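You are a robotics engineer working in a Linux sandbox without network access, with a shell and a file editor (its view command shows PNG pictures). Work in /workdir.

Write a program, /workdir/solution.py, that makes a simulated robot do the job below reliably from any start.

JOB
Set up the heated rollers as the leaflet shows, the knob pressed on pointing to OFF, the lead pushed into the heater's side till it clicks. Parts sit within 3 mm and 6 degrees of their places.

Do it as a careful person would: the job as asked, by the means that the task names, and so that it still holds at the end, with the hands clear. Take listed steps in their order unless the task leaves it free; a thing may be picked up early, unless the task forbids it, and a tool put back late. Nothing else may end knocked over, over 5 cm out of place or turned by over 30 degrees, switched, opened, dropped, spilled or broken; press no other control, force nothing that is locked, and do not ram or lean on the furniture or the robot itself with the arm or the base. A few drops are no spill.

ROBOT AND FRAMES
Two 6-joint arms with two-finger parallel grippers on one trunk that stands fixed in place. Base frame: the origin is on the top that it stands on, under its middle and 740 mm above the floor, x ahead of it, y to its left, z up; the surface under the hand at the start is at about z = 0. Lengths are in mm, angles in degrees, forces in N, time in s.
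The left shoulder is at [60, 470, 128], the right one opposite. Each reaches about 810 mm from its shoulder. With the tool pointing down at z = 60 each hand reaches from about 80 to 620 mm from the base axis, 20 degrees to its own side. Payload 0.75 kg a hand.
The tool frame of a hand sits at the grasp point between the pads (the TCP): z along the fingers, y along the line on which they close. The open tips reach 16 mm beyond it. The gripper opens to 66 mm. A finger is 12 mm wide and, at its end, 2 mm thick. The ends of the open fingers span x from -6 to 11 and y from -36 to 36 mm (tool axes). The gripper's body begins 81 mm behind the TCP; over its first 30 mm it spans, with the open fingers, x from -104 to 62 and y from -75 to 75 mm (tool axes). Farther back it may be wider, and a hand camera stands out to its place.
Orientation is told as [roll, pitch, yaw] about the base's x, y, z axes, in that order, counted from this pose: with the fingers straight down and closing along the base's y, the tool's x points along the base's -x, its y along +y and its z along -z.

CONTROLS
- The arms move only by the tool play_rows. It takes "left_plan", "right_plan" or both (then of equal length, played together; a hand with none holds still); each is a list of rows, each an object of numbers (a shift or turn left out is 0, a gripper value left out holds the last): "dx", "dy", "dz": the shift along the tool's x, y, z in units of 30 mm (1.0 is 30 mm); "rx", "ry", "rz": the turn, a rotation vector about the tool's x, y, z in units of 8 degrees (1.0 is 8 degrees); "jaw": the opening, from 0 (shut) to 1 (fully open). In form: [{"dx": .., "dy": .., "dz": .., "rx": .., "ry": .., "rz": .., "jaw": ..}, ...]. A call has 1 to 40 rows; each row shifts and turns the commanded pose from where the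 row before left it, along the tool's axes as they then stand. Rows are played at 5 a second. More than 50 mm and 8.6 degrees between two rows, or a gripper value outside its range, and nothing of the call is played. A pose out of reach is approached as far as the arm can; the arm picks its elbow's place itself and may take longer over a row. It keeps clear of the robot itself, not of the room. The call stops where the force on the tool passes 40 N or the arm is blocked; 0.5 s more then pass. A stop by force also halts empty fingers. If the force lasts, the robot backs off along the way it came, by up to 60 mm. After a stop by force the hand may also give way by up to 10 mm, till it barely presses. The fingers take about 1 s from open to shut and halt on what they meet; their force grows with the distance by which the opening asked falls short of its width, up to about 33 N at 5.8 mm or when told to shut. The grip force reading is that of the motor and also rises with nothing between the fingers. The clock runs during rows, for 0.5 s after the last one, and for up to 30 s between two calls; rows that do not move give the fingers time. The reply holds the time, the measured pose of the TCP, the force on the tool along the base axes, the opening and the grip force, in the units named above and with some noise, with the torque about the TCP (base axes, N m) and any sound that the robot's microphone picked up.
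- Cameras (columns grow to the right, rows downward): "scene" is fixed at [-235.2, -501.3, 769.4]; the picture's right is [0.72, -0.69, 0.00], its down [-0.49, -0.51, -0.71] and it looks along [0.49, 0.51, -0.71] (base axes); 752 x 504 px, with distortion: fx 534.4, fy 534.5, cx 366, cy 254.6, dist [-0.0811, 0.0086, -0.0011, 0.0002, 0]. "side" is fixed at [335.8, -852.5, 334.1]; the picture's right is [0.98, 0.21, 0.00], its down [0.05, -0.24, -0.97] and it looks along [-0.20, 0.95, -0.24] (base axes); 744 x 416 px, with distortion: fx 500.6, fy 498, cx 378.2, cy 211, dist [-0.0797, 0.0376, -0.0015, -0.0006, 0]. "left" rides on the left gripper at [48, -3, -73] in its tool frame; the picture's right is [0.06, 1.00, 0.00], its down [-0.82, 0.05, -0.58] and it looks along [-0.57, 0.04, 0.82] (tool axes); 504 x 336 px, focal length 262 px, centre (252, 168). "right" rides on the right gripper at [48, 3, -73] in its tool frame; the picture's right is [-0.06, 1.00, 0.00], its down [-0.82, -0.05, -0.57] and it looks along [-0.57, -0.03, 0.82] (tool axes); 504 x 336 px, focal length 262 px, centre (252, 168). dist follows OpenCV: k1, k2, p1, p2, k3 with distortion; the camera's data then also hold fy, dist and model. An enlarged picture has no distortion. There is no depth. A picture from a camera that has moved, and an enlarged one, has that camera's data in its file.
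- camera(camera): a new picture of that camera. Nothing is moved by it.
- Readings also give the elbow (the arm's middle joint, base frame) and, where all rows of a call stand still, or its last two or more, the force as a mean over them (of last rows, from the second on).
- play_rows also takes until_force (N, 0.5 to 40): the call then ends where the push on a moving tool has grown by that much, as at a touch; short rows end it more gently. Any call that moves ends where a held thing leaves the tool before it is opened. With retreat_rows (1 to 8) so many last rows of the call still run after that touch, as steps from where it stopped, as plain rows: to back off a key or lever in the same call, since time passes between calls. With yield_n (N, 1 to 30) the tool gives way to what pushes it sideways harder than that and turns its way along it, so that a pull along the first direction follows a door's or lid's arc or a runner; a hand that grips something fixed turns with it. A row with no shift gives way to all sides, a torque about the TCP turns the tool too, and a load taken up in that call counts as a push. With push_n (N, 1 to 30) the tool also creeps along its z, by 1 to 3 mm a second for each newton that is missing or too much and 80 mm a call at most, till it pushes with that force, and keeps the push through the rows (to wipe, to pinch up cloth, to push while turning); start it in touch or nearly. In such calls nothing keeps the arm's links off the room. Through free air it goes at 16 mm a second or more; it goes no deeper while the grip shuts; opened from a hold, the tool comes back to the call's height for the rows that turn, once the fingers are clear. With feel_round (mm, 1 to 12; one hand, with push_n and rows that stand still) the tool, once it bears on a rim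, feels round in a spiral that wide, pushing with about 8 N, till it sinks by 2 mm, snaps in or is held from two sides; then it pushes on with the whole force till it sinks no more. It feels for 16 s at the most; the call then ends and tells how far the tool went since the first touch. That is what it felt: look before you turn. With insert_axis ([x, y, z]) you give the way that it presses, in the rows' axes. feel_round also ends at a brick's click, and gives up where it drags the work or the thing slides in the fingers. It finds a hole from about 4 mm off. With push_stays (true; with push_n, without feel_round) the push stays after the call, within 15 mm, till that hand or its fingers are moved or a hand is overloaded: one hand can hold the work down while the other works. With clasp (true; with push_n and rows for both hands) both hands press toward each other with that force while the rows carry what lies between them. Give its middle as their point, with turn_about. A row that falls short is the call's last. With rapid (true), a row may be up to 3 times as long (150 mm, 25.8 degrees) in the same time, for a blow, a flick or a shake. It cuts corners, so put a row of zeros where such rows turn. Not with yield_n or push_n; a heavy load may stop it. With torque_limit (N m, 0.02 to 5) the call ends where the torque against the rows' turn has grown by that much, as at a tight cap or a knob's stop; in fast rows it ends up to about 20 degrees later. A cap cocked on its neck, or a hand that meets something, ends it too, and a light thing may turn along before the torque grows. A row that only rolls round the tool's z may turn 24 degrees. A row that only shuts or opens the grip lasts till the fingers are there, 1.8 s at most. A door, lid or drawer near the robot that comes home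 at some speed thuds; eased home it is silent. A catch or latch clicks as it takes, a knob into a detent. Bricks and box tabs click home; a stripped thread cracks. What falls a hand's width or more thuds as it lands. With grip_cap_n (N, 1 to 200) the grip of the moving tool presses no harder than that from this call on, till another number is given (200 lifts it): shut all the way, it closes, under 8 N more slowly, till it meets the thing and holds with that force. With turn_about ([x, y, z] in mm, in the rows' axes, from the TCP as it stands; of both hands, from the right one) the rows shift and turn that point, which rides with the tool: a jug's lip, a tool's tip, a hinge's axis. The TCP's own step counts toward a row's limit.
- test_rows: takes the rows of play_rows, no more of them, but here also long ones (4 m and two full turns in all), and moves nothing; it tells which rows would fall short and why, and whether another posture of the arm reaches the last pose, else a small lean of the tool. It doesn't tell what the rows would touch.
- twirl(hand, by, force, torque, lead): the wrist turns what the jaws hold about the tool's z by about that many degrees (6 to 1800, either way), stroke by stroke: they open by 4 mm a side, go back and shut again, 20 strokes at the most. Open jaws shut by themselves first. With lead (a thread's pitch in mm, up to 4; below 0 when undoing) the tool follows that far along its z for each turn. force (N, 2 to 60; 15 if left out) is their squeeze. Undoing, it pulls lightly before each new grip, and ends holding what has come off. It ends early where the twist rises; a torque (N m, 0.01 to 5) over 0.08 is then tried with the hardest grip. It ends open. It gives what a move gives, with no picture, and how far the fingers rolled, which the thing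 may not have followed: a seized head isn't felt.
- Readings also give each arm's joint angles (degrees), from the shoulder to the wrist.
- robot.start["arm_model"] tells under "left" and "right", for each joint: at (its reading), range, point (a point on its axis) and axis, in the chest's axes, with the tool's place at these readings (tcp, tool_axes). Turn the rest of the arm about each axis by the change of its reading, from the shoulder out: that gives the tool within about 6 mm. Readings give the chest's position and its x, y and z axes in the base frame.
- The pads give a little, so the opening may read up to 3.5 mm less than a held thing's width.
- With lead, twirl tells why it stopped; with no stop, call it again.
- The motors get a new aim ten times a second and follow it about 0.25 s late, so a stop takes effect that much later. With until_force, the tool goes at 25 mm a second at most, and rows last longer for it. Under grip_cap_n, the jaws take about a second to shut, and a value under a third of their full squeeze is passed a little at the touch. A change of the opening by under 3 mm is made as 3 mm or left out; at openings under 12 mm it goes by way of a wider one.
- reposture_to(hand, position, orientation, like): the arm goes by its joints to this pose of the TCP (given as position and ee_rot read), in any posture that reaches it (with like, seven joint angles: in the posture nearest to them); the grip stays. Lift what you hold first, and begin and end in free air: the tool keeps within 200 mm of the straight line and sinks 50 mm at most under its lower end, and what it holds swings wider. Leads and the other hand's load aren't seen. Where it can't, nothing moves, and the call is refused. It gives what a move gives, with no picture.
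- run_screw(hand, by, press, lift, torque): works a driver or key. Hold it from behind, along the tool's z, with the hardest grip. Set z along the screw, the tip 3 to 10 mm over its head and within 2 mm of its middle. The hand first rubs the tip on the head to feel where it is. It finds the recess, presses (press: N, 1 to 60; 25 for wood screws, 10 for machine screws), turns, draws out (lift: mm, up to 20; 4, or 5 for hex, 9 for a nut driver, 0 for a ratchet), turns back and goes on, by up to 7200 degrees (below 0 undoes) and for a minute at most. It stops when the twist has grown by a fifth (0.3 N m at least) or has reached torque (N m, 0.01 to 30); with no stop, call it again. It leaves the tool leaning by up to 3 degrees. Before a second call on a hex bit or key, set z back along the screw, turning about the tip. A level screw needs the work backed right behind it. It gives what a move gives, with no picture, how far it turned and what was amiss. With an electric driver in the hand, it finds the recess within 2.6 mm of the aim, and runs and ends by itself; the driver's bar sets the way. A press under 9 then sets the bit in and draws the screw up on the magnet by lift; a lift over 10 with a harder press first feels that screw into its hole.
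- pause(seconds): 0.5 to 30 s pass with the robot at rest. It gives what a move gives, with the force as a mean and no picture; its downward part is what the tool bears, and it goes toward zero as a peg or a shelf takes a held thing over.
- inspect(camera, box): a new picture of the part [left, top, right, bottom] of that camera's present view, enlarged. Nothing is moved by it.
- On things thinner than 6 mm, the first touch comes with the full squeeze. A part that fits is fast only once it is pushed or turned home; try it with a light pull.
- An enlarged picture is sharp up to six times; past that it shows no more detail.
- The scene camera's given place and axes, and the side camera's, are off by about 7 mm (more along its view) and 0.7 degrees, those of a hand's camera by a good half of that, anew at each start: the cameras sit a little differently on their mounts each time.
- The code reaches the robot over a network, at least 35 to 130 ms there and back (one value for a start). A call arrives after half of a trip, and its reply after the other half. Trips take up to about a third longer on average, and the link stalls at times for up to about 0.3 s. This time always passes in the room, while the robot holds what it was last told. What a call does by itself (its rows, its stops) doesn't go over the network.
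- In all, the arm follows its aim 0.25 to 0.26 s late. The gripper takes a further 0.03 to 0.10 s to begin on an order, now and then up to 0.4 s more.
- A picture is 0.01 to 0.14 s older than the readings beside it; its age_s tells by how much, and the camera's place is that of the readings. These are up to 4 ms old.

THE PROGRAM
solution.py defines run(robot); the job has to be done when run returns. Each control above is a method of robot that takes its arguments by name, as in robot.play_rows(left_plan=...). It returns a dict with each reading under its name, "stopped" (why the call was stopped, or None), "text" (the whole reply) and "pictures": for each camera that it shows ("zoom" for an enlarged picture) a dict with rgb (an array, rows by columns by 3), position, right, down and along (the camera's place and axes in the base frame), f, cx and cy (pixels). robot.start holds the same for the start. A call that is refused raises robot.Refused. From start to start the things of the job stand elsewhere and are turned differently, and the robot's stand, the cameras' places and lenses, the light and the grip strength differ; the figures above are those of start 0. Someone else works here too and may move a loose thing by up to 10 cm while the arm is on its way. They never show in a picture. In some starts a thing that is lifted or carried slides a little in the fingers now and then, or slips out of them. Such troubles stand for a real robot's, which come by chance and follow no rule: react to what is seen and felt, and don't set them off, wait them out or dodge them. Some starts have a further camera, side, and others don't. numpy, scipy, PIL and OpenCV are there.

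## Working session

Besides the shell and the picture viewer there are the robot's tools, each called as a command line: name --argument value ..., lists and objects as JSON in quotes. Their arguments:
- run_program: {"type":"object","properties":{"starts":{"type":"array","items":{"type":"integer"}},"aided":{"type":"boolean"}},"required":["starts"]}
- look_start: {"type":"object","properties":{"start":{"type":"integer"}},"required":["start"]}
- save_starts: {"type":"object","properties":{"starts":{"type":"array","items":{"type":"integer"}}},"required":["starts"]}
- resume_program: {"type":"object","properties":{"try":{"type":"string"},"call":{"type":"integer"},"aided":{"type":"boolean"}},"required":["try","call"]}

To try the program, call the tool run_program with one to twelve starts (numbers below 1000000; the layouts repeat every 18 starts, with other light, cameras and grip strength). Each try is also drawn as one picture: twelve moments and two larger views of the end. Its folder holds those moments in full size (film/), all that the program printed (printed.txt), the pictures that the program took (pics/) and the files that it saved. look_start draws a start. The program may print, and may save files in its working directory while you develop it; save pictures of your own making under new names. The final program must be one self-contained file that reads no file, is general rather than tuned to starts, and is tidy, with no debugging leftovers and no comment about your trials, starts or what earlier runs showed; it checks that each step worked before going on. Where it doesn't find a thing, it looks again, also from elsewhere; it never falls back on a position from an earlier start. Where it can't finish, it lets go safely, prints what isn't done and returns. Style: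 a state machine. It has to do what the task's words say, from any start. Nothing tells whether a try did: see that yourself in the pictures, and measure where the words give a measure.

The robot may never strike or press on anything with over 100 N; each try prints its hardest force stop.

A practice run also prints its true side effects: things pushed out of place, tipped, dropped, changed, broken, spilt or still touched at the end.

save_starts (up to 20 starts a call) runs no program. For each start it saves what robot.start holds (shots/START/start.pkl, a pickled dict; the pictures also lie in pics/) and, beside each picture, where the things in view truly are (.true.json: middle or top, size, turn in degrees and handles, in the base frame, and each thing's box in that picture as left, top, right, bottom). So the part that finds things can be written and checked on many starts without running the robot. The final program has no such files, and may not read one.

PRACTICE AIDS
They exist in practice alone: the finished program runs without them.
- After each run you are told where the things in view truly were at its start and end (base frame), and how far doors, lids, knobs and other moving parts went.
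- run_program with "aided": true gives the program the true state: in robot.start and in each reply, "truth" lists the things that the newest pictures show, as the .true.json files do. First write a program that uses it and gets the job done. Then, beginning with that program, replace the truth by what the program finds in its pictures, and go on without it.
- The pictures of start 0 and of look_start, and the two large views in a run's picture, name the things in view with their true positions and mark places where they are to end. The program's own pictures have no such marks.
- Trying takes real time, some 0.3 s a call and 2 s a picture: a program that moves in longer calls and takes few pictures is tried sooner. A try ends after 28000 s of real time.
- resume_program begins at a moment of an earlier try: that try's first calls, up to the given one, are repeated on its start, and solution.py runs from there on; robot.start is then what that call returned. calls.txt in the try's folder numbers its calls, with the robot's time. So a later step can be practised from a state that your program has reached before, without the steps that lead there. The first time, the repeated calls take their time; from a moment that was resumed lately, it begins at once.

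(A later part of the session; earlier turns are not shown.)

```bash
cd /workdir && ls -R runs/003_start7; cut -c1-1500 runs/003_start7/printed.txt | head -50; cat runs/003_start7/calls.txt
```

```text
runs/003_start7:
calls.txt
film
film.png
leaf0.png
leaf1.png
leaf2.png
leaf3.png
leaf4.png
leaf5.png
leaf6.png
leaf7.png
leaf8.png
pics
printed.txt
solution.py

runs/003_start7/film:
00_0s.png
01_0s.png
02_0s.png
03_2s.png
04_2s.png
05_2s.png
06_2s.png
07_2s.png
08_2s.png
09_4s.png
10_4s.png
11_4s.png

runs/003_start7/pics:
000_left.json
000_left.png
000_right.json
000_right.png
000_scene.json
000_scene.png
000_side.json
000_side.png
002_scene.json
002_scene.png
003_zoom.json
003_zoom.png
004_zoom.json
004_zoom.png
005_zoom.json
005_zoom.png
006_zoom.json
006_zoom.png
007_zoom.json
007_zoom.png
008_zoom.json
008_zoom.png
009_zoom.json
009_zoom.png
010_zoom.json
010_zoom.png
011_zoom.json
011_zoom.png
['Refused', 'start']
dict_keys(['stopped', 'text', 'time', 'left_position', 'left_ee_rot', 'left_wrist_force', 'left_torque', 'left_finger_gap', 'left_finger_force', 'left_joint angles', 'left_elbow', 'right_position', 'right_ee_rot', 'right_wrist_force', 'right_torque', 'right_finger_gap', 'right_finger_force', 'right_joint angles', 'right_elbow', 'chest position', 'chest axes', 'truth', 'pictures', 'arm_model'])
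[{'name': 'large heated roller', 'centre': [394.0, -189.0, 31.0], 'size': [38.0, 38.0, 62.0], 'yaw': 87.0, 'tilt': 0, 'foot_top_z': [0.0, 62.0]}, {'name': 'large heated roller', 'centre': [323.0, -140.0, 31.0], 'size': [38.0, 38.0, 62.0], 'yaw': -139.0, 'tilt': 0, 'foot_top_z': [0.0, 62.0]}, {'name': 'large heated roller', 'centre': [293.0, -265.0, 31.0], 'size': [38.0, 38.0, 62.0], 'yaw': 91.0, 'tilt': 0, 'foot_top_z': [0.0, 62.0]}, {'name': 'medium heated roller', 'centre': [525.0, -118.0, 31.0], 'size': [31.0, 31.0, 62.0], 'yaw': 33.0, 'tilt': 0, 'foot_top_z': [0.0, 62.0]}, {'name': 'medium heated roller', 'centre': [175.0, -316.0, 31.0], 'size': [31.0, 31.0, 62.0], 'yaw': 24.0, 'tilt': 0, 'foot_top_z': [0.0, 62.0]}, {'name': 'small heated roller', 'centre': [128.0, -233.0, 31.0], 'size': [25.0, 25.0, 62.0], 'yaw': 120.0, 'tilt': 0, 'foot_top_z': [0.0, 62.0]}, {'name': 'small heated roller', 'centre': [534.0, -185.0, 31.0], 'size': [25.0, 25.0, 62.0], 'yaw': 66.0, 'tilt': 0, 'foot_top_z': [0.0, 62.0]}, {'name': 'small heated roller', 'centre': [116.0, -135.0, 31.0], 'size': [25.0, 25.0, 62.0], 'yaw': 40.0, 'tilt': 0, 'foot_top_z': [0.0, 62.0]}, {'name': 'pin cup', 'centre': [187.0, -130.0, 25.0], 'size': [36.0, 36.0, 50.0], 'yaw': 36.0, 'tilt': 0, 'foot_top_z': [0.0, 50.0]}, {'name': 'clear cover', 'centre': [340.0, 338.0, 53.0], 'size': [188.0, 188.0, 106.0], 'yaw': -78.0, 'tilt': 0, 'foot_top_z': [0.0, 106.0]}, {'name': 'heat knob', 'centre': [176.0, 92.0, 9.0], 'size': 
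time: 1.6
left_position: [297.6, 239.5, 232.2]
left_ee_rot: [0.7, 1.0, -0.2]
left_wrist_force: [3.6, -5.7, 3.6]
left_torque: [0.17, 0.09, 0.0]
left_finger_gap: 65.9
left_finger_force: 0.1
left_joint angles: [44.0, -4.6, 0.0, 94.6, 0.2, 91.3, 43.8]
left_elbow: [85.0, 445.0, 431.9]
right_position: [378.1, -307.5, 228.8]
right_ee_rot: [-0.7, 1.0, 0.1]
right_wrist_force: [6.8, 3.3, 1.9]
right_torque: [-0.06, 0.19, 0.01]
right_finger_gap: 65.9
right_finger_force: 0.0
right_joint angles: [27.1, 0.4, 0.0, 89.5, -0.1, 91.4, 27.0]
right_elbow: [114.9, -442.0, 427.9]
left joints allow a turn about the tool's z of: [210.0, -130.0]
right joints allow a turn about the tool's z of: [140.0, -200.0]
chest position: [0.0, 0.0, 127.9]
chest axes: [[1.0, 0.0, 0.0], [0.0, 1.0, 0.0], [0.0, 0.0, 1.0]]
dict_keys(['stopped', 'text', 'time', 'left_position', 'left_ee_rot', 'left_wrist_force', 'left_torque', 'left_finger_gap', 'left_finger_force', 'left_joint angles', 'left_elbow', 'right_position', 'right_ee_rot', 'right_wrist_force', 'right_torque', 'right_finger_gap', 'right_finger_force', 'right_joint angles', 'right_elbow', "left joints allow a turn about the tool's z of", "right joints allow a turn about the tool's z of", 'chest position', 'chest axes', 'truth', 'pictures']) dict_keys([])
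taken
dict_keys(['stopped', 'text', 'taken', 'truth', 'pictures'])
2.21 times; it has an f, cx and cy of its own {'position': array([ -96.3, -440.1,  791.6]), 'right': array([ 0.7945, -0.6073,  0.    ]), 'down': array([-0.4809, -0.6292, -0.6106]), 'along': array([ 0.3708,  0.4851, -0.792 ]), 'f': 1192.9, 'cx': 138.3, 'cy': 579.8, 'age_s': 0.07, 'rgb': (503, 752, 3)}
 {'position': array([ -96.3, -440.1,  791.6]), 'right': array([ 0.7945, -0.6073,  0.    ]), 'down': array([-0.4809, -0.6292, -0.6106]), 'along': array([ 0.3708,  0.4851, -0.792 ]), 'f': 3698.9, 'cx': -104.9, 'cy': 1776.7, 'age_s': 0.119, 'rgb': (503, 752, 3)}
 {'position': array([ -96.3, -440.1,  791.6]), 'right': array([ 0.7945, -0.6073,  0.    ]), 'down': array([-0.4809, -0.6292, -0.6106]), 'along': array([ 0.3708,  0.4851, -0.792 ]), 'f': 3237.5, 'cx': -410.7, 'cy': 1435.9, 'age_s': 0.121, 'rgb': (503, 752, 3)}
 {'position': array([ -96.3, -440.1,  791.6]), 'right': array([ 0.7945, -0.6073,  0.    ]), 'down': array([-0.4809, -0.6292, -0.6106]), 'along': array([ 0.3708,  0.4851, -0.792 ]), 'f': 3234.1, 'cx': -777.3, 'cy': 1255.1, 'age_s': 0.104, 'rgb': (503, 752, 3)}
 {'position': array([ -96.3, -440.1,  791.6]), 'right': array([ 0.7945, -0.6073,  0.    ]), 'down': array([-0.4809, -0.6292, -0.6106]), 'along': array([ 0.3708,  0.4851, -0.792 ]), 'f': 3296.2, 'cx': 134.7, 'cy': 1389.3, 'age_s': 0.116, 'rgb': (503, 752, 3)}
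 {'position': array([ -96.3, -440.1,  791.6]), 'right': array([ 0.7945, -0.6073,  0.    ]), 'down': array([-0.4809, -0.6292, -0.6106]), 'along': array([ 0.3708,  0.4851, -0.792 ]), 'f': 3299.7, 'cx': -235.7, 'cy': 1205.3, 'age_s': 0.099, 'rgb': (503, 752, 3)}
 {'position': array([ -96.3, -440.1,  791.6]), 'right': array([ 0.7945, -0.6073,  0.    ]), 'down': array([-0.4809, -0.6292, -0.6106]), 'along': array([ 0.3708,  0.4851, -0.792 ]), 'f': 3762.0, 'cx': -674.6, 'cy': 1164.4, 'age_s': 0.091, 'rgb': (503, 752, 3)}
 {'position': array([ -96.3, -440.1,  791.6]), 'right': array([ 0.7945, -0.6073,  0.    ]), 'down': array([-0.4809, -0.6292, -0.6106]), 'along': array([ 0.3708,  0.4851, -0.792 ]), 'f': 3349.8, 'cx': -242.5, 'cy': 841.9, 'age_s': 0.083, 'rgb': (503, 752, 3)}
 {'position': array([ -96.3, -440.1,  791.6]), 'right': array([ 0.7945, -0.6073,  0.    ]), 'down': array([-0.4809, -0.6292, -0.6106]), 'along': array([ 0.3708,  0.4851, -0.792 ]), 'f': 3339.0, 'cx': 194.9, 'cy': 1151.1, 'age_s': 0.086, 'rgb': (503, 752, 3)}
1 1.6 s play_rows
2 1.7 s camera
3 1.8 s inspect
4 2.0 s inspect
5 2.3 s inspect
6 2.5 s inspect
7 2.8 s inspect
8 3.1 s inspect
9 3.3 s inspect
10 3.6 s inspect
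11 3.9 s inspect
```

View /workdir/runs/003_start7/leaf0.png

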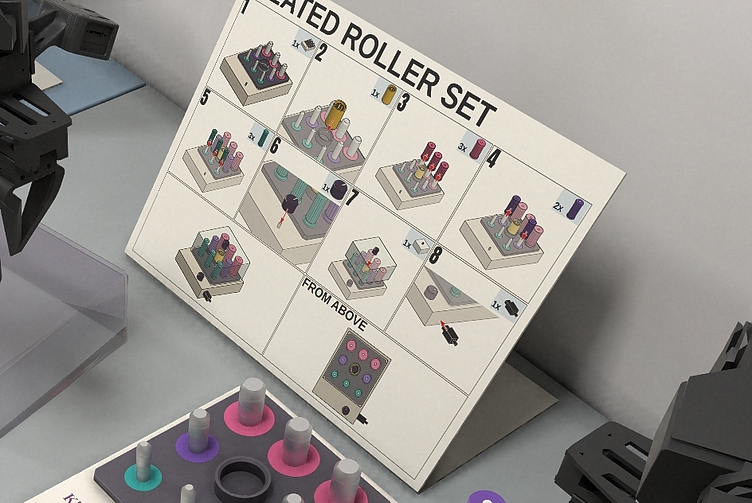

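View /workdir/runs/003_start7/film.png

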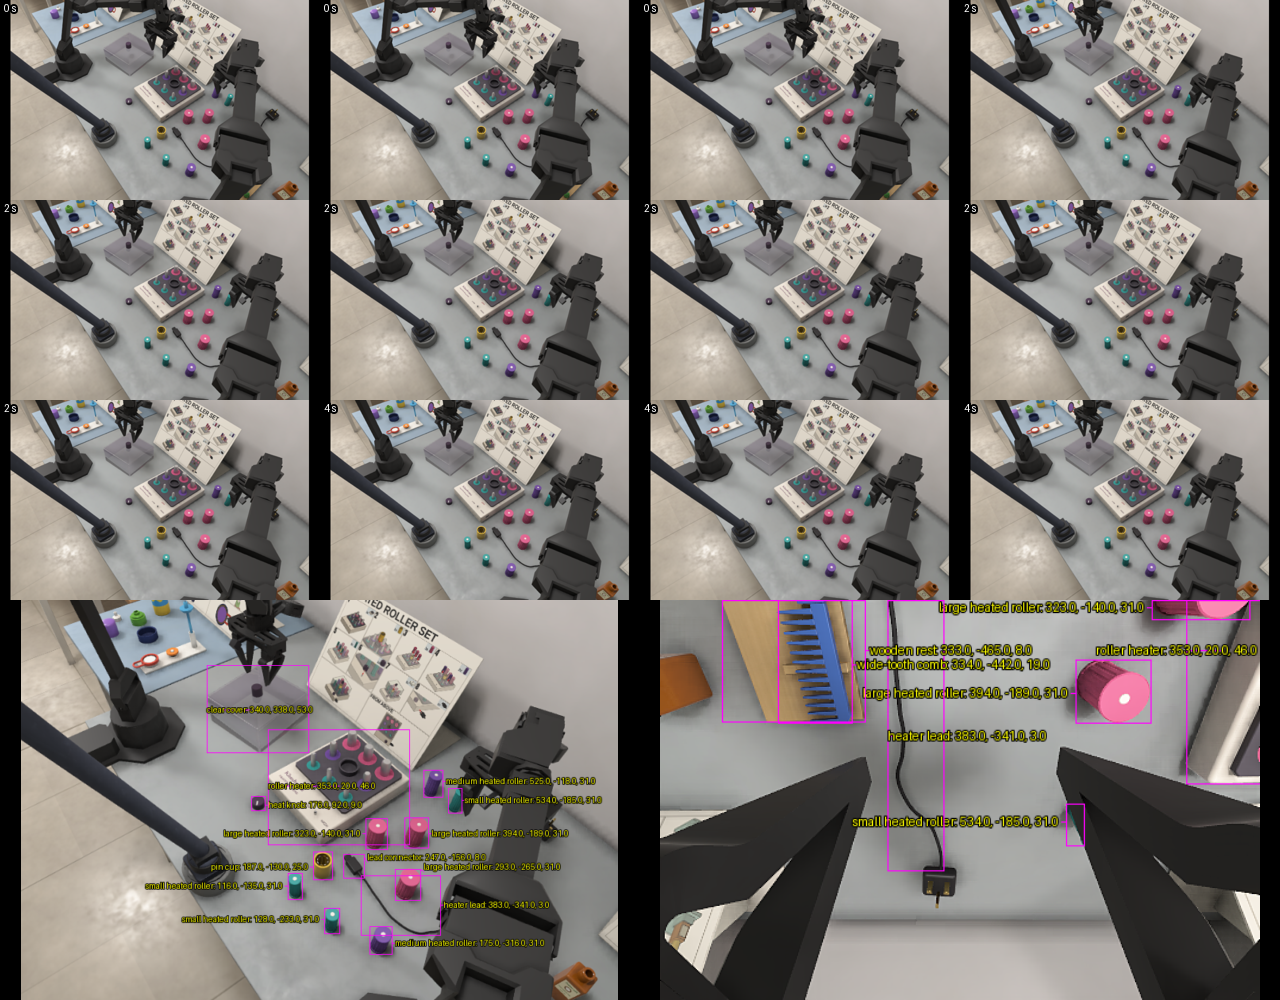

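```bash
cd /workdir && cat > mont.py <<'E'
import sys
from PIL import Image, ImageDraw
def mont(files,out,cols=2,scale=1.0,label=True):
    ims=[Image.open(f).convert('RGB') if isinstance(f,str) else Image.fromarray(f) for f in files]
    ims=[i.resize((int(i.width*scale),int(i.height*scale)),Image.LANCZOS) if scale!=1 else i for i in ims]
    w=max(i.width for i in ims);h=max(i.height for i in ims)
    rows=(len(ims)+cols-1)//cols
    m=Image.new('RGB',(w*cols,h*rows))
    for k,i in enumerate(ims):
        m.paste(i,((k%cols)*w,(k//cols)*h))
        if label and isinstance(files[k],str):
            d=ImageDraw.Draw(m); t='/'.join(files[k].replace('/pics','').split('/')[-2:])
            d.rectangle([(k%cols)*w,(k//cols)*h+h-12,(k%cols)*w+6*len(t),(k//cols)*h+h],fill='black'); d.text(((k%cols)*w,(k//cols)*h+h-12),t,fill='yellow')
    m.save(out)
if __name__=='__main__':
    mont(sys.argv[4:],sys.argv[1],int(sys.argv[2]),float(sys.argv[3]))
E
python3 mont.py v/m.png 2 1 runs/003_start7/leaf{1,2,3,5,6,7}.png
```

```text
(no output)
```

View /workdir/v/m.png

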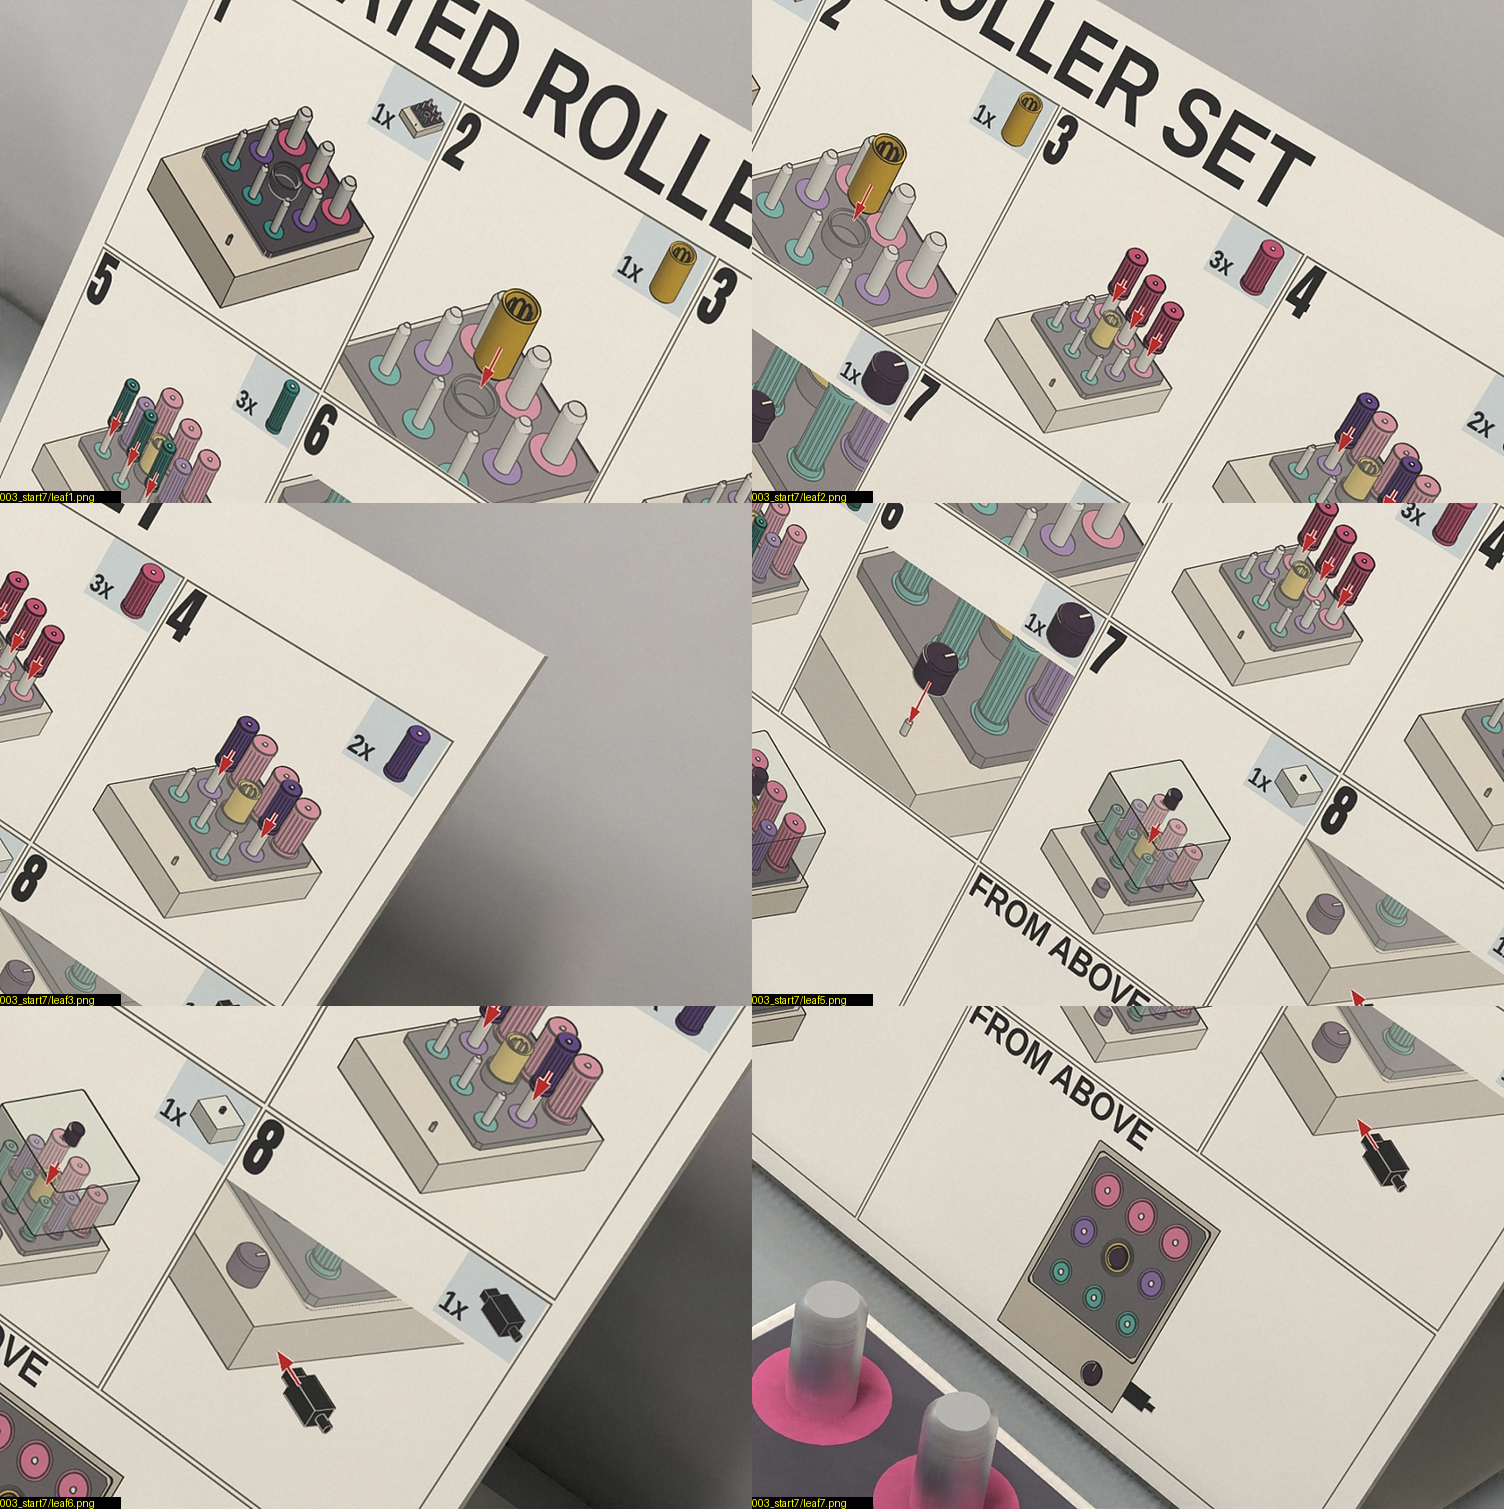

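```bash
cd /workdir && cat > solution.py <<'E'
import pickle, numpy as np
from PIL import Image
def proj(p,P):
    d=np.array(P,float)-p['position']
    x=d@p['right']/(d@p['along']); y=d@p['down']/(d@p['along'])
    if 'dist' in p:
        k=p['dist']; r2=x*x+y*y; g=1+k[0]*r2+k[1]*r2*r2
        x,y=x*g+2*k[2]*x*y+k[3]*(r2+2*x*x), y*g+k[2]*(r2+2*y*y)+2*k[3]*x*y
    return np.array([p['cx']+p['f']*x,p['cy']+p.get('fy',p['f'])*y]), d@p['along']
def run(robot):
    T={t['name']:np.array(t['centre']) for t in robot.start['truth']}
    r=robot.play_rows(left_plan=[dict(dy=1.0,dx=0.3,dz=-0.3)]*8, right_plan=[dict(dy=-1,dx=0.6,dz=-0.3)]*7)
    H=T['roller heater']
    tg=[('heater',H,320),('spindle',H+[-95,-55,-5],80),('socket',H+[-95,-102,-28],80),('tray',H+[30,0,10],200),('knob',T['heat knob'],60),('plug',T['lead connector'],80),('cover',T['clear cover'],280),('cup',T['pin cup'],80),('large',T['large heated roller'],90),('medium',T['medium heated roller'],90),('small',T['small heated roller'],90)]
    out={}
    for cam in ('scene','side'):
        p=robot.start['pictures'].get(cam)
        if p is None: continue
        h,w=p['rgb'].shape[:2]
        for n,P,s in tg:
            c,z=proj(p,P); e=s/2*p['f']/z
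            if not(0<c[0]<w and 0<c[1]<h): continue
            try:
                r=robot.inspect(camera=cam,box=[int(max(0,c[0]-e)),int(max(0,c[1]-e)),int(min(w,c[0]+e)),int(min(h,c[1]+e))])
            except robot.Refused as ex:
                print(ex); continue
            print(cam,n,r['text'])
            z=r['pictures']['zoom']; out[cam,n]=z
            Image.fromarray(z['rgb']).save(f'{cam}_{n}.png')
    pickle.dump((robot.start['truth'],out),open('z.pkl','wb'))
E
```

```text
(no output)
```

run_program --starts '[0,13,2,15]' --aided true

```text
start 0: the program crashed; ended at 0 s after 1 calls; force stops 0; side effects: none; picture: runs/004_start0/film.png
truly, at the start (base frame, mm): large heated roller middle [442.0, -233.0, 31.0], turned -61.0 degrees; large heated roller middle [315.0, -348.0, 31.0], turned 55.0 degrees; large heated roller middle [297.0, -241.0, 31.0], turned 76.0 degrees; medium heated roller middle [83.0, -237.0, 31.0], turned 108.0 degrees; medium heated roller middle [273.0, -180.0, 31.0], turned -72.0 degrees; small heated roller middle [177.0, -142.0, 31.0], turned -103.0 degrees; small heated roller middle [467.0, -165.0, 31.0], turned -106.0 degrees; small heated roller middle [352.0, -272.0, 31.0], turned 88.0 degrees; pin cup middle [365.0, -208.0, 25.0], turned -98.0 degrees; clear cover middle [314.0, 233.0, 53.0], turned -98.0 degrees; heat knob middle [134.0, 179.0, 9.0], turned 162.0 degrees; lead connector middle [232.0, -252.0, 8.0], turned 9.0 degrees; roller heater middle [353.0, -30.0, 46.0], turned -90.0 degrees; heater lead middle [411.0, -396.0, 3.0]; roller leaflet middle [632.0, -10.0, 133.0], turned -90.0 degrees; wide-tooth comb middle [334.0, -492.0, 19.0], turned -90.0 degrees
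truly, at the end (base frame, mm): large heated roller middle [442.0, -233.0, 31.0], turned -61.0 degrees; large heated roller middle [315.0, -348.0, 31.0], turned 55.0 degrees; large heated roller middle [297.0, -241.0, 31.0], turned 76.0 degrees; medium heated roller middle [83.0, -237.0, 31.0], turned 108.0 degrees; medium heated roller middle [273.0, -180.0, 31.0], turned -72.0 degrees; small heated roller middle [177.0, -142.0, 31.0], turned -103.0 degrees; small heated roller middle [467.0, -165.0, 31.0], turned -106.0 degrees; small heated roller middle [352.0, -272.0, 31.0], turned 88.0 degrees; pin cup middle [365.0, -208.0, 25.0], turned -98.0 degrees; clear cover middle [314.0, 233.0, 53.0], turned -98.0 degrees; heat knob middle [134.0, 179.0, 9.0], turned 162.0 degrees; lead connector middle [232.0, -252.0, 8.0], turned 9.0 degrees; roller heater middle [353.0, -30.0, 46.0], turned -90.0 degrees; heater lead middle [411.0, -396.0, 3.0]; roller leaflet middle [632.0, -10.0, 133.0], turned -90.0 degrees; wide-tooth comb middle [334.0, -492.0, 19.0], turned -90.0 degrees
Traceback (most recent call last):
  File "solution.py", line 12, in run
    r=robot.play_rows(left_plan=[dict(dy=1.0,dx=0.3,dz=-0.3)]*8, right_plan=[dict(dy=-1,dx=0.6,dz=-0.3)]*7)
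Refused: give rows for one hand, or as many for the one as for the other

start 13: the program crashed; ended at 0 s after 1 calls; force stops 0; side effects: none; picture: runs/004_start13/film.png
truly, at the start (base frame, mm): large heated roller middle [472.0, -95.0, 31.0], turned 103.0 degrees; large heated roller middle [403.0, -108.0, 31.0], turned -101.0 degrees; large heated roller middle [335.0, -186.0, 31.0], turned 108.0 degrees; medium heated roller middle [262.0, -254.0, 31.0], turned 91.0 degrees; medium heated roller middle [343.0, -110.0, 31.0], turned 22.0 degrees; small heated roller middle [246.0, -123.0, 31.0], turned 164.0 degrees; small heated roller middle [199.0, -246.0, 31.0], turned -101.0 degrees; small heated roller middle [171.0, 55.0, 31.0], turned 56.0 degrees; pin cup middle [100.0, -131.0, 25.0], turned 73.0 degrees; clear cover middle [429.0, 387.0, 53.0], turned 36.0 degrees; heat knob middle [130.0, 202.0, 9.0], turned -71.0 degrees; lead connector middle [175.0, -114.0, 8.0], turned -11.0 degrees; roller heater middle [353.0, 70.0, 46.0], turned -90.0 degrees; heater lead middle [307.0, -309.0, 3.0]; roller leaflet middle [626.0, 72.0, 133.0], turned -92.0 degrees; wide-tooth comb middle [334.0, -392.0, 19.0], turned -90.0 degrees
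truly, at the end (base frame, mm): large heated roller middle [472.0, -95.0, 31.0], turned 103.0 degrees; large heated roller middle [403.0, -108.0, 31.0], turned -101.0 degrees; large heated roller middle [335.0, -186.0, 31.0], turned 108.0 degrees; medium heated roller middle [262.0, -254.0, 31.0], turned 91.0 degrees; medium heated roller middle [343.0, -110.0, 31.0], turned 22.0 degrees; small heated roller middle [246.0, -123.0, 31.0], turned 164.0 degrees; small heated roller middle [199.0, -246.0, 31.0], turned -101.0 degrees; small heated roller middle [171.0, 55.0, 31.0], turned 56.0 degrees; pin cup middle [100.0, -131.0, 25.0], turned 73.0 degrees; clear cover middle [429.0, 387.0, 53.0], turned 36.0 degrees; heat knob middle [130.0, 202.0, 9.0], turned -71.0 degrees; lead connector middle [175.0, -114.0, 8.0], turned -11.0 degrees; roller heater middle [353.0, 70.0, 46.0], turned -90.0 degrees; heater lead middle [307.0, -309.0, 3.0]; roller leaflet middle [626.0, 72.0, 133.0], turned -92.0 degrees; wide-tooth comb middle [334.0, -392.0, 19.0], turned -90.0 degrees
Traceback (most recent call last):
  File "solution.py", line 12, in run
    r=robot.play_rows(left_plan=[dict(dy=1.0,dx=0.3,dz=-0.3)]*8, right_plan=[dict(dy=-1,dx=0.6,dz=-0.3)]*7)
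Refused: give rows for one hand, or as many for the one as for the other

start 2: the program crashed; ended at 0 s after 1 calls; force stops 0; side effects: none; picture: runs/004_start2/film.png
truly, at the start (base frame, mm): large heated roller middle [423.0, -114.0, 31.0], turned 96.0 degrees; large heated roller middle [435.0, -260.0, 31.0], turned 98.0 degrees; large heated roller middle [254.0, -192.0, 31.0], turned 97.0 degrees; medium heated roller middle [313.0, -128.0, 31.0], turned -105.0 degrees; medium heated roller middle [156.0, -249.0, 31.0], turned 104.0 degrees; small heated roller middle [420.0, -181.0, 31.0], turned -97.0 degrees; small heated roller middle [479.0, -81.0, 31.0], turned 163.0 degrees; small heated roller middle [75.0, -129.0, 31.0], turned 123.0 degrees; pin cup middle [124.0, 76.0, 25.0], turned -22.0 degrees; clear cover middle [303.0, 383.0, 53.0], turned -10.0 degrees; heat knob middle [170.0, 188.0, 9.0], turned -132.0 degrees; lead connector middle [253.0, -99.0, 8.0], turned 0.0 degrees; roller heater middle [353.0, 70.0, 46.0], turned -90.0 degrees; heater lead middle [400.0, -257.0, 4.0]; wide-tooth comb middle [334.0, -392.0, 19.0], turned -90.0 degrees; roller leaflet middle [623.0, 109.0, 133.0], turned -86.0 degrees
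truly, at the end (base frame, mm): large heated roller middle [423.0, -114.0, 31.0], turned 96.0 degrees; large heated roller middle [435.0, -260.0, 31.0], turned 98.0 degrees; large heated roller middle [254.0, -192.0, 31.0], turned 97.0 degrees; medium heated roller middle [313.0, -128.0, 31.0], turned -105.0 degrees; medium heated roller middle [156.0, -249.0, 31.0], turned 104.0 degrees; small heated roller middle [420.0, -181.0, 31.0], turned -97.0 degrees; small heated roller middle [479.0, -81.0, 31.0], turned 163.0 degrees; small heated roller middle [75.0, -129.0, 31.0], turned 123.0 degrees; pin cup middle [124.0, 76.0, 25.0], turned -22.0 degrees; clear cover middle [303.0, 383.0, 53.0], turned -10.0 degrees; heat knob middle [170.0, 188.0, 9.0], turned -132.0 degrees; lead connector middle [253.0, -99.0, 8.0], turned 0.0 degrees; roller heater middle [353.0, 70.0, 46.0], turned -90.0 degrees; heater lead middle [400.0, -257.0, 4.0]; wide-tooth comb middle [334.0, -392.0, 19.0], turned -90.0 degrees; roller leaflet middle [623.0, 109.0, 133.0], turned -86.0 degrees
Traceback (most recent call last):
  File "solution.py", line 12, in run
    r=robot.play_rows(left_plan=[dict(dy=1.0,dx=0.3,dz=-0.3)]*8, right_plan=[dict(dy=-1,dx=0.6,dz=-0.3)]*7)
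Refused: give rows for one hand, or as many for the one as for the other

start 15: the program crashed; ended at 0 s after 1 calls; force stops 0; side effects: none; picture: runs/004_start15/film.png
truly, at the start (base frame, mm): large heated roller middle [415.0, -87.0, 31.0], turned 116.0 degrees; large heated roller middle [39.0, -111.0, 31.0], turned 68.0 degrees; large heated roller middle [146.0, 79.0, 31.0], turned 160.0 degrees; medium heated roller middle [511.0, -166.0, 31.0], turned 65.0 degrees; medium heated roller middle [161.0, -20.0, 31.0], turned 126.0 degrees; small heated roller middle [478.0, -92.0, 31.0], turned 21.0 degrees; small heated roller middle [515.0, -257.0, 31.0], turned 121.0 degrees; small heated roller middle [341.0, -135.0, 31.0], turned 50.0 degrees; pin cup middle [321.0, -68.0, 25.0], turned 91.0 degrees; clear cover middle [308.0, 405.0, 53.0], turned 96.0 degrees; heat knob middle [189.0, 228.0, 9.0], turned 167.0 degrees; lead connector middle [236.0, -140.0, 8.0], turned 0.0 degrees; roller heater middle [353.0, 70.0, 46.0], turned -90.0 degrees; heater lead middle [393.0, -308.0, 3.0]; wide-tooth comb middle [334.0, -392.0, 19.0], turned -90.0 degrees; wooden rest middle [333.0, -415.0, 8.0], turned -90.0 degrees
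truly, at the end (base frame, mm): large heated roller middle [415.0, -87.0, 31.0], turned 116.0 degrees; large heated roller middle [39.0, -111.0, 31.0], turned 68.0 degrees; large heated roller middle [146.0, 79.0, 31.0], turned 160.0 degrees; medium heated roller middle [511.0, -166.0, 31.0], turned 65.0 degrees; medium heated roller middle [161.0, -20.0, 31.0], turned 126.0 degrees; small heated roller middle [478.0, -92.0, 31.0], turned 21.0 degrees; small heated roller middle [515.0, -257.0, 31.0], turned 121.0 degrees; small heated roller middle [341.0, -135.0, 31.0], turned 50.0 degrees; pin cup middle [321.0, -68.0, 25.0], turned 91.0 degrees; clear cover middle [308.0, 405.0, 53.0], turned 96.0 degrees; heat knob middle [189.0, 228.0, 9.0], turned 167.0 degrees; lead connector middle [236.0, -140.0, 8.0], turned 0.0 degrees; roller heater middle [353.0, 70.0, 46.0], turned -90.0 degrees; heater lead middle [393.0, -308.0, 3.0]; wide-tooth comb middle [334.0, -392.0, 19.0], turned -90.0 degrees; wooden rest middle [333.0, -415.0, 8.0], turned -90.0 degrees
Traceback (most recent call last):
  File "solution.py", line 12, in run
    r=robot.play_rows(left_plan=[dict(dy=1.0,dx=0.3,dz=-0.3)]*8, right_plan=[dict(dy=-1,dx=0.6,dz=-0.3)]*7)
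Refused: give rows for one hand, or as many for the one as for the other
```

```bash
cd /workdir && sed -i 's/dz=-0.3)\]\*8/dz=-0.3)]*7/' solution.py
```

```text
(no output)
```

run_program --starts '[13,2,7]' --aided true

```text
start 13: the program ran to its end; ended at 8 s after 23 calls; force stops 0; side effects: none; picture: runs/005_start13/film.png
truly, at the start (base frame, mm): large heated roller middle [472.0, -95.0, 31.0], turned 103.0 degrees; large heated roller middle [403.0, -108.0, 31.0], turned -101.0 degrees; large heated roller middle [335.0, -186.0, 31.0], turned 108.0 degrees; medium heated roller middle [262.0, -254.0, 31.0], turned 91.0 degrees; medium heated roller middle [343.0, -110.0, 31.0], turned 22.0 degrees; small heated roller middle [246.0, -123.0, 31.0], turned 164.0 degrees; small heated roller middle [199.0, -246.0, 31.0], turned -101.0 degrees; small heated roller middle [171.0, 55.0, 31.0], turned 56.0 degrees; pin cup middle [100.0, -131.0, 25.0], turned 73.0 degrees; clear cover middle [429.0, 387.0, 53.0], turned 36.0 degrees; heat knob middle [130.0, 202.0, 9.0], turned -71.0 degrees; lead connector middle [175.0, -114.0, 8.0], turned -11.0 degrees; roller heater middle [353.0, 70.0, 46.0], turned -90.0 degrees; heater lead middle [307.0, -309.0, 3.0]; roller leaflet middle [626.0, 72.0, 133.0], turned -92.0 degrees; wide-tooth comb middle [334.0, -392.0, 19.0], turned -90.0 degrees
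truly, at the end (base frame, mm): large heated roller middle [472.0, -95.0, 31.0], turned 103.0 degrees; large heated roller middle [403.0, -108.0, 31.0], turned -101.0 degrees; large heated roller middle [335.0, -186.0, 31.0], turned 108.0 degrees; medium heated roller middle [262.0, -254.0, 31.0], turned 91.0 degrees; medium heated roller middle [343.0, -110.0, 31.0], turned 22.0 degrees; small heated roller middle [246.0, -123.0, 31.0], turned 164.0 degrees; small heated roller middle [199.0, -246.0, 31.0], turned -101.0 degrees; small heated roller middle [171.0, 55.0, 31.0], turned 56.0 degrees; pin cup middle [100.0, -131.0, 25.0], turned 73.0 degrees; clear cover middle [429.0, 387.0, 53.0], turned 36.0 degrees; heat knob middle [130.0, 202.0, 9.0], turned -71.0 degrees; lead connector middle [175.0, -114.0, 8.0], turned -11.0 degrees; dripper nozzle middle [278.0, -452.0, 22.0], turned 90.0 degrees; heater lead middle [307.0, -309.0, 3.0]; wide-tooth comb middle [334.0, -392.0, 19.0], turned -90.0 degrees; wooden rest middle [333.0, -415.0, 8.0], turned -90.0 degrees
scene heater 2.84 times; it has an f, cx and cy of its own
scene spindle 10.90 times; it has an f, cx and cy of its own
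scene socket 10.86 times; it has an f, cx and cy of its own
scene tray 4.47 times; it has an f, cx and cy of its own
scene knob 14.46 times; it has an f, cx and cy of its own
scene plug 10.06 times; it has an f, cx and cy of its own
scene cover 3.96 times; it has an f, cx and cy of its own
scene cup 9.80 times; it has an f, cx and cy of its own
scene large 8.06 times; it has an f, cx and cy of its own
scene medium 8.71 times; it has an f, cx and cy of its own
scene small 10.22 times; it has an f, cx and cy of its own
side heater 2.59 times; it has an f, cx and cy of its own
side spindle 10.89 times; it has an f, cx and cy of its own
side socket 11.19 times; it has an f, cx and cy of its own
side tray 4.17 times; it has an f, cx and cy of its own
side knob 11.70 times; it has an f, cx and cy of its own
side plug 11.81 times; it has an f, cx and cy of its own
side cover 2.18 times; it has an f, cx and cy of its own
side cup 11.79 times; it has an f, cx and cy of its own
side large 11.51 times; it has an f, cx and cy of its own
side medium 10.63 times; it has an f, cx and cy of its own
side small 8.99 times; it has an f, cx and cy of its own

start 2: the program ran to its end; ended at 7 s after 23 calls; force stops 0; side effects: none; picture: runs/005_start2/film.png
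truly, at the start (base frame, mm): large heated roller middle [423.0, -114.0, 31.0], turned 96.0 degrees; large heated roller middle [435.0, -260.0, 31.0], turned 98.0 degrees; large heated roller middle [254.0, -192.0, 31.0], turned 97.0 degrees; medium heated roller middle [313.0, -128.0, 31.0], turned -105.0 degrees; medium heated roller middle [156.0, -249.0, 31.0], turned 104.0 degrees; small heated roller middle [420.0, -181.0, 31.0], turned -97.0 degrees; small heated roller middle [479.0, -81.0, 31.0], turned 163.0 degrees; small heated roller middle [75.0, -129.0, 31.0], turned 123.0 degrees; pin cup middle [124.0, 76.0, 25.0], turned -22.0 degrees; clear cover middle [303.0, 383.0, 53.0], turned -10.0 degrees; heat knob middle [170.0, 188.0, 9.0], turned -132.0 degrees; lead connector middle [253.0, -99.0, 8.0], turned 0.0 degrees; roller heater middle [353.0, 70.0, 46.0], turned -90.0 degrees; heater lead middle [400.0, -257.0, 4.0]; wide-tooth comb middle [334.0, -392.0, 19.0], turned -90.0 degrees; roller leaflet middle [623.0, 109.0, 133.0], turned -86.0 degrees
truly, at the end (base frame, mm): large heated roller middle [423.0, -114.0, 31.0], turned 96.0 degrees; large heated roller middle [435.0, -260.0, 31.0], turned 98.0 degrees; large heated roller middle [254.0, -192.0, 31.0], turned 97.0 degrees; medium heated roller middle [313.0, -128.0, 31.0], turned -105.0 degrees; medium heated roller middle [156.0, -249.0, 31.0], turned 104.0 degrees; small heated roller middle [420.0, -181.0, 31.0], turned -97.0 degrees; small heated roller middle [479.0, -81.0, 31.0], turned 163.0 degrees; small heated roller middle [75.0, -129.0, 31.0], turned 123.0 degrees; pin cup middle [124.0, 76.0, 25.0], turned -22.0 degrees; clear cover middle [303.0, 383.0, 53.0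], turned -10.0 degrees; heat knob middle [170.0, 188.0, 9.0], turned -132.0 degrees; lead connector middle [253.0, -99.0, 8.0], turned 0.0 degrees; dripper nozzle middle [278.0, -452.0, 22.0], turned 90.0 degrees; wide-tooth comb middle [334.0, -392.0, 19.0], turned -90.0 degrees; wooden rest middle [333.0, -415.0, 8.0], turned -90.0 degrees; oil cap middle [278.0, -535.0, 22.0], turned 90.0 degrees
scene heater 2.84 times; it has an f, cx and cy of its own
scene spindle 11.70 times; it has an f, cx and cy of its own
scene socket 12.28 times; it has an f, cx and cy of its own
scene tray 4.46 times; it has an f, cx and cy of its own
scene knob 14.61 times; it has an f, cx and cy of its own
scene plug 12.25 times; it has an f, cx and cy of its own
scene cover 2.92 times; it has an f, cx and cy of its own
scene cup 11.97 times; it has an f, cx and cy of its own
scene large 11.10 times; it has an f, cx and cy of its own
scene medium 11.25 times; it has an f, cx and cy of its own
scene small 11.10 times; it has an f, cx and cy of its own
side heater 2.73 times; it has an f, cx and cy of its own
side spindle 9.84 times; it has an f, cx and cy of its own
side socket 9.82 times; it has an f, cx and cy of its own
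side tray 4.45 times; it has an f, cx and cy of its own
side knob 14.14 times; it has an f, cx and cy of its own
side plug 9.32 times; it has an f, cx and cy of its own
side cover 3.60 times; it has an f, cx and cy of its own
side cup 9.30 times; it has an f, cx and cy of its own
side large 7.54 times; it has an f, cx and cy of its own
side medium 6.36 times; it has an f, cx and cy of its own
side small 6.63 times; it has an f, cx and cy of its own

start 7: the program ran to its end; ended at 8 s after 23 calls; force stops 0; side effects: none; picture: runs/005_start7/film.png
truly, at the start (base frame, mm): large heated roller middle [394.0, -189.0, 31.0], turned 87.0 degrees; large heated roller middle [323.0, -140.0, 31.0], turned -139.0 degrees; large heated roller middle [293.0, -265.0, 31.0], turned 91.0 degrees; medium heated roller middle [525.0, -118.0, 31.0], turned 33.0 degrees; medium heated roller middle [175.0, -316.0, 31.0], turned 24.0 degrees; small heated roller middle [128.0, -233.0, 31.0], turned 120.0 degrees; small heated roller middle [534.0, -185.0, 31.0], turned 66.0 degrees; small heated roller middle [116.0, -135.0, 31.0], turned 40.0 degrees; pin cup middle [187.0, -130.0, 25.0], turned 36.0 degrees; clear cover middle [340.0, 338.0, 53.0], turned -78.0 degrees; heat knob middle [176.0, 92.0, 9.0], turned 137.0 degrees; lead connector middle [247.0, -156.0, 8.0], turned -6.0 degrees; roller heater middle [353.0, 20.0, 46.0], turned -90.0 degrees; heater lead middle [383.0, -341.0, 3.0]; wide-tooth comb middle [334.0, -442.0, 19.0], turned -90.0 degrees; wooden rest middle [333.0, -465.0, 8.0], turned -90.0 degrees
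truly, at the end (base frame, mm): large heated roller middle [394.0, -189.0, 31.0], turned 87.0 degrees; large heated roller middle [323.0, -140.0, 31.0], turned -139.0 degrees; large heated roller middle [293.0, -265.0, 31.0], turned 91.0 degrees; medium heated roller middle [525.0, -118.0, 31.0], turned 33.0 degrees; medium heated roller middle [175.0, -316.0, 31.0], turned 24.0 degrees; small heated roller middle [128.0, -233.0, 31.0], turned 120.0 degrees; small heated roller middle [534.0, -185.0, 31.0], turned 66.0 degrees; small heated roller middle [116.0, -135.0, 31.0], turned 40.0 degrees; pin cup middle [187.0, -130.0, 25.0], turned 36.0 degrees; clear cover middle [340.0, 338.0, 53.0], turned -78.0 degrees; heat knob middle [176.0, 92.0, 9.0], turned 137.0 degrees; lead connector middle [247.0, -156.0, 8.0], turned -6.0 degrees; dripper nozzle middle [278.0, -502.0, 22.0], turned 90.0 degrees; wide-tooth comb middle [334.0, -442.0, 19.0], turned -90.0 degrees; wooden rest middle [333.0, -465.0, 8.0], turned -90.0 degrees; oil cap middle [278.0, -585.0, 22.0], turned 90.0 degrees
scene heater 2.82 times; it has an f, cx and cy of its own
scene spindle 10.70 times; it has an f, cx and cy of its own
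scene socket 10.68 times; it has an f, cx and cy of its own
scene tray 4.56 times; it has an f, cx and cy of its own
scene knob 14.46 times; it has an f, cx and cy of its own
scene plug 10.37 times; it has an f, cx and cy of its own
scene cover 3.69 times; it has an f, cx and cy of its own
scene cup 9.99 times; it has an f, cx and cy of its own
scene large 8.33 times; it has an f, cx and cy of its own
scene medium 7.54 times; it has an f, cx and cy of its own
scene small 8.43 times; it has an f, cx and cy of its own
side heater 2.19 times; it has an f, cx and cy of its own
side spindle 8.78 times; it has an f, cx and cy of its own
side socket 8.57 times; it has an f, cx and cy of its own
side tray 3.46 times; it has an f, cx and cy of its own
side knob 13.78 times; it has an f, cx and cy of its own
side plug 7.85 times; it has an f, cx and cy of its own
side cover 3.27 times; it has an f, cx and cy of its own
side cup 8.36 times; it has an f, cx and cy of its own
side large 5.94 times; it has an f, cx and cy of its own
side medium 5.87 times; it has an f, cx and cy of its own
side small 7.43 times; it has an f, cx and cy of its own
```

```bash
cd /workdir && python3 mont.py v/m.png 2 1 runs/005_start13/scene_{heater,spindle,socket,tray,knob,plug}.png; python3 mont.py v/m2.png 2 1 runs/005_start2/scene_{heater,spindle,cover,plug}.png runs/005_start7/side_{socket,tray,large,cover}.png
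```

```text
(no output)
```

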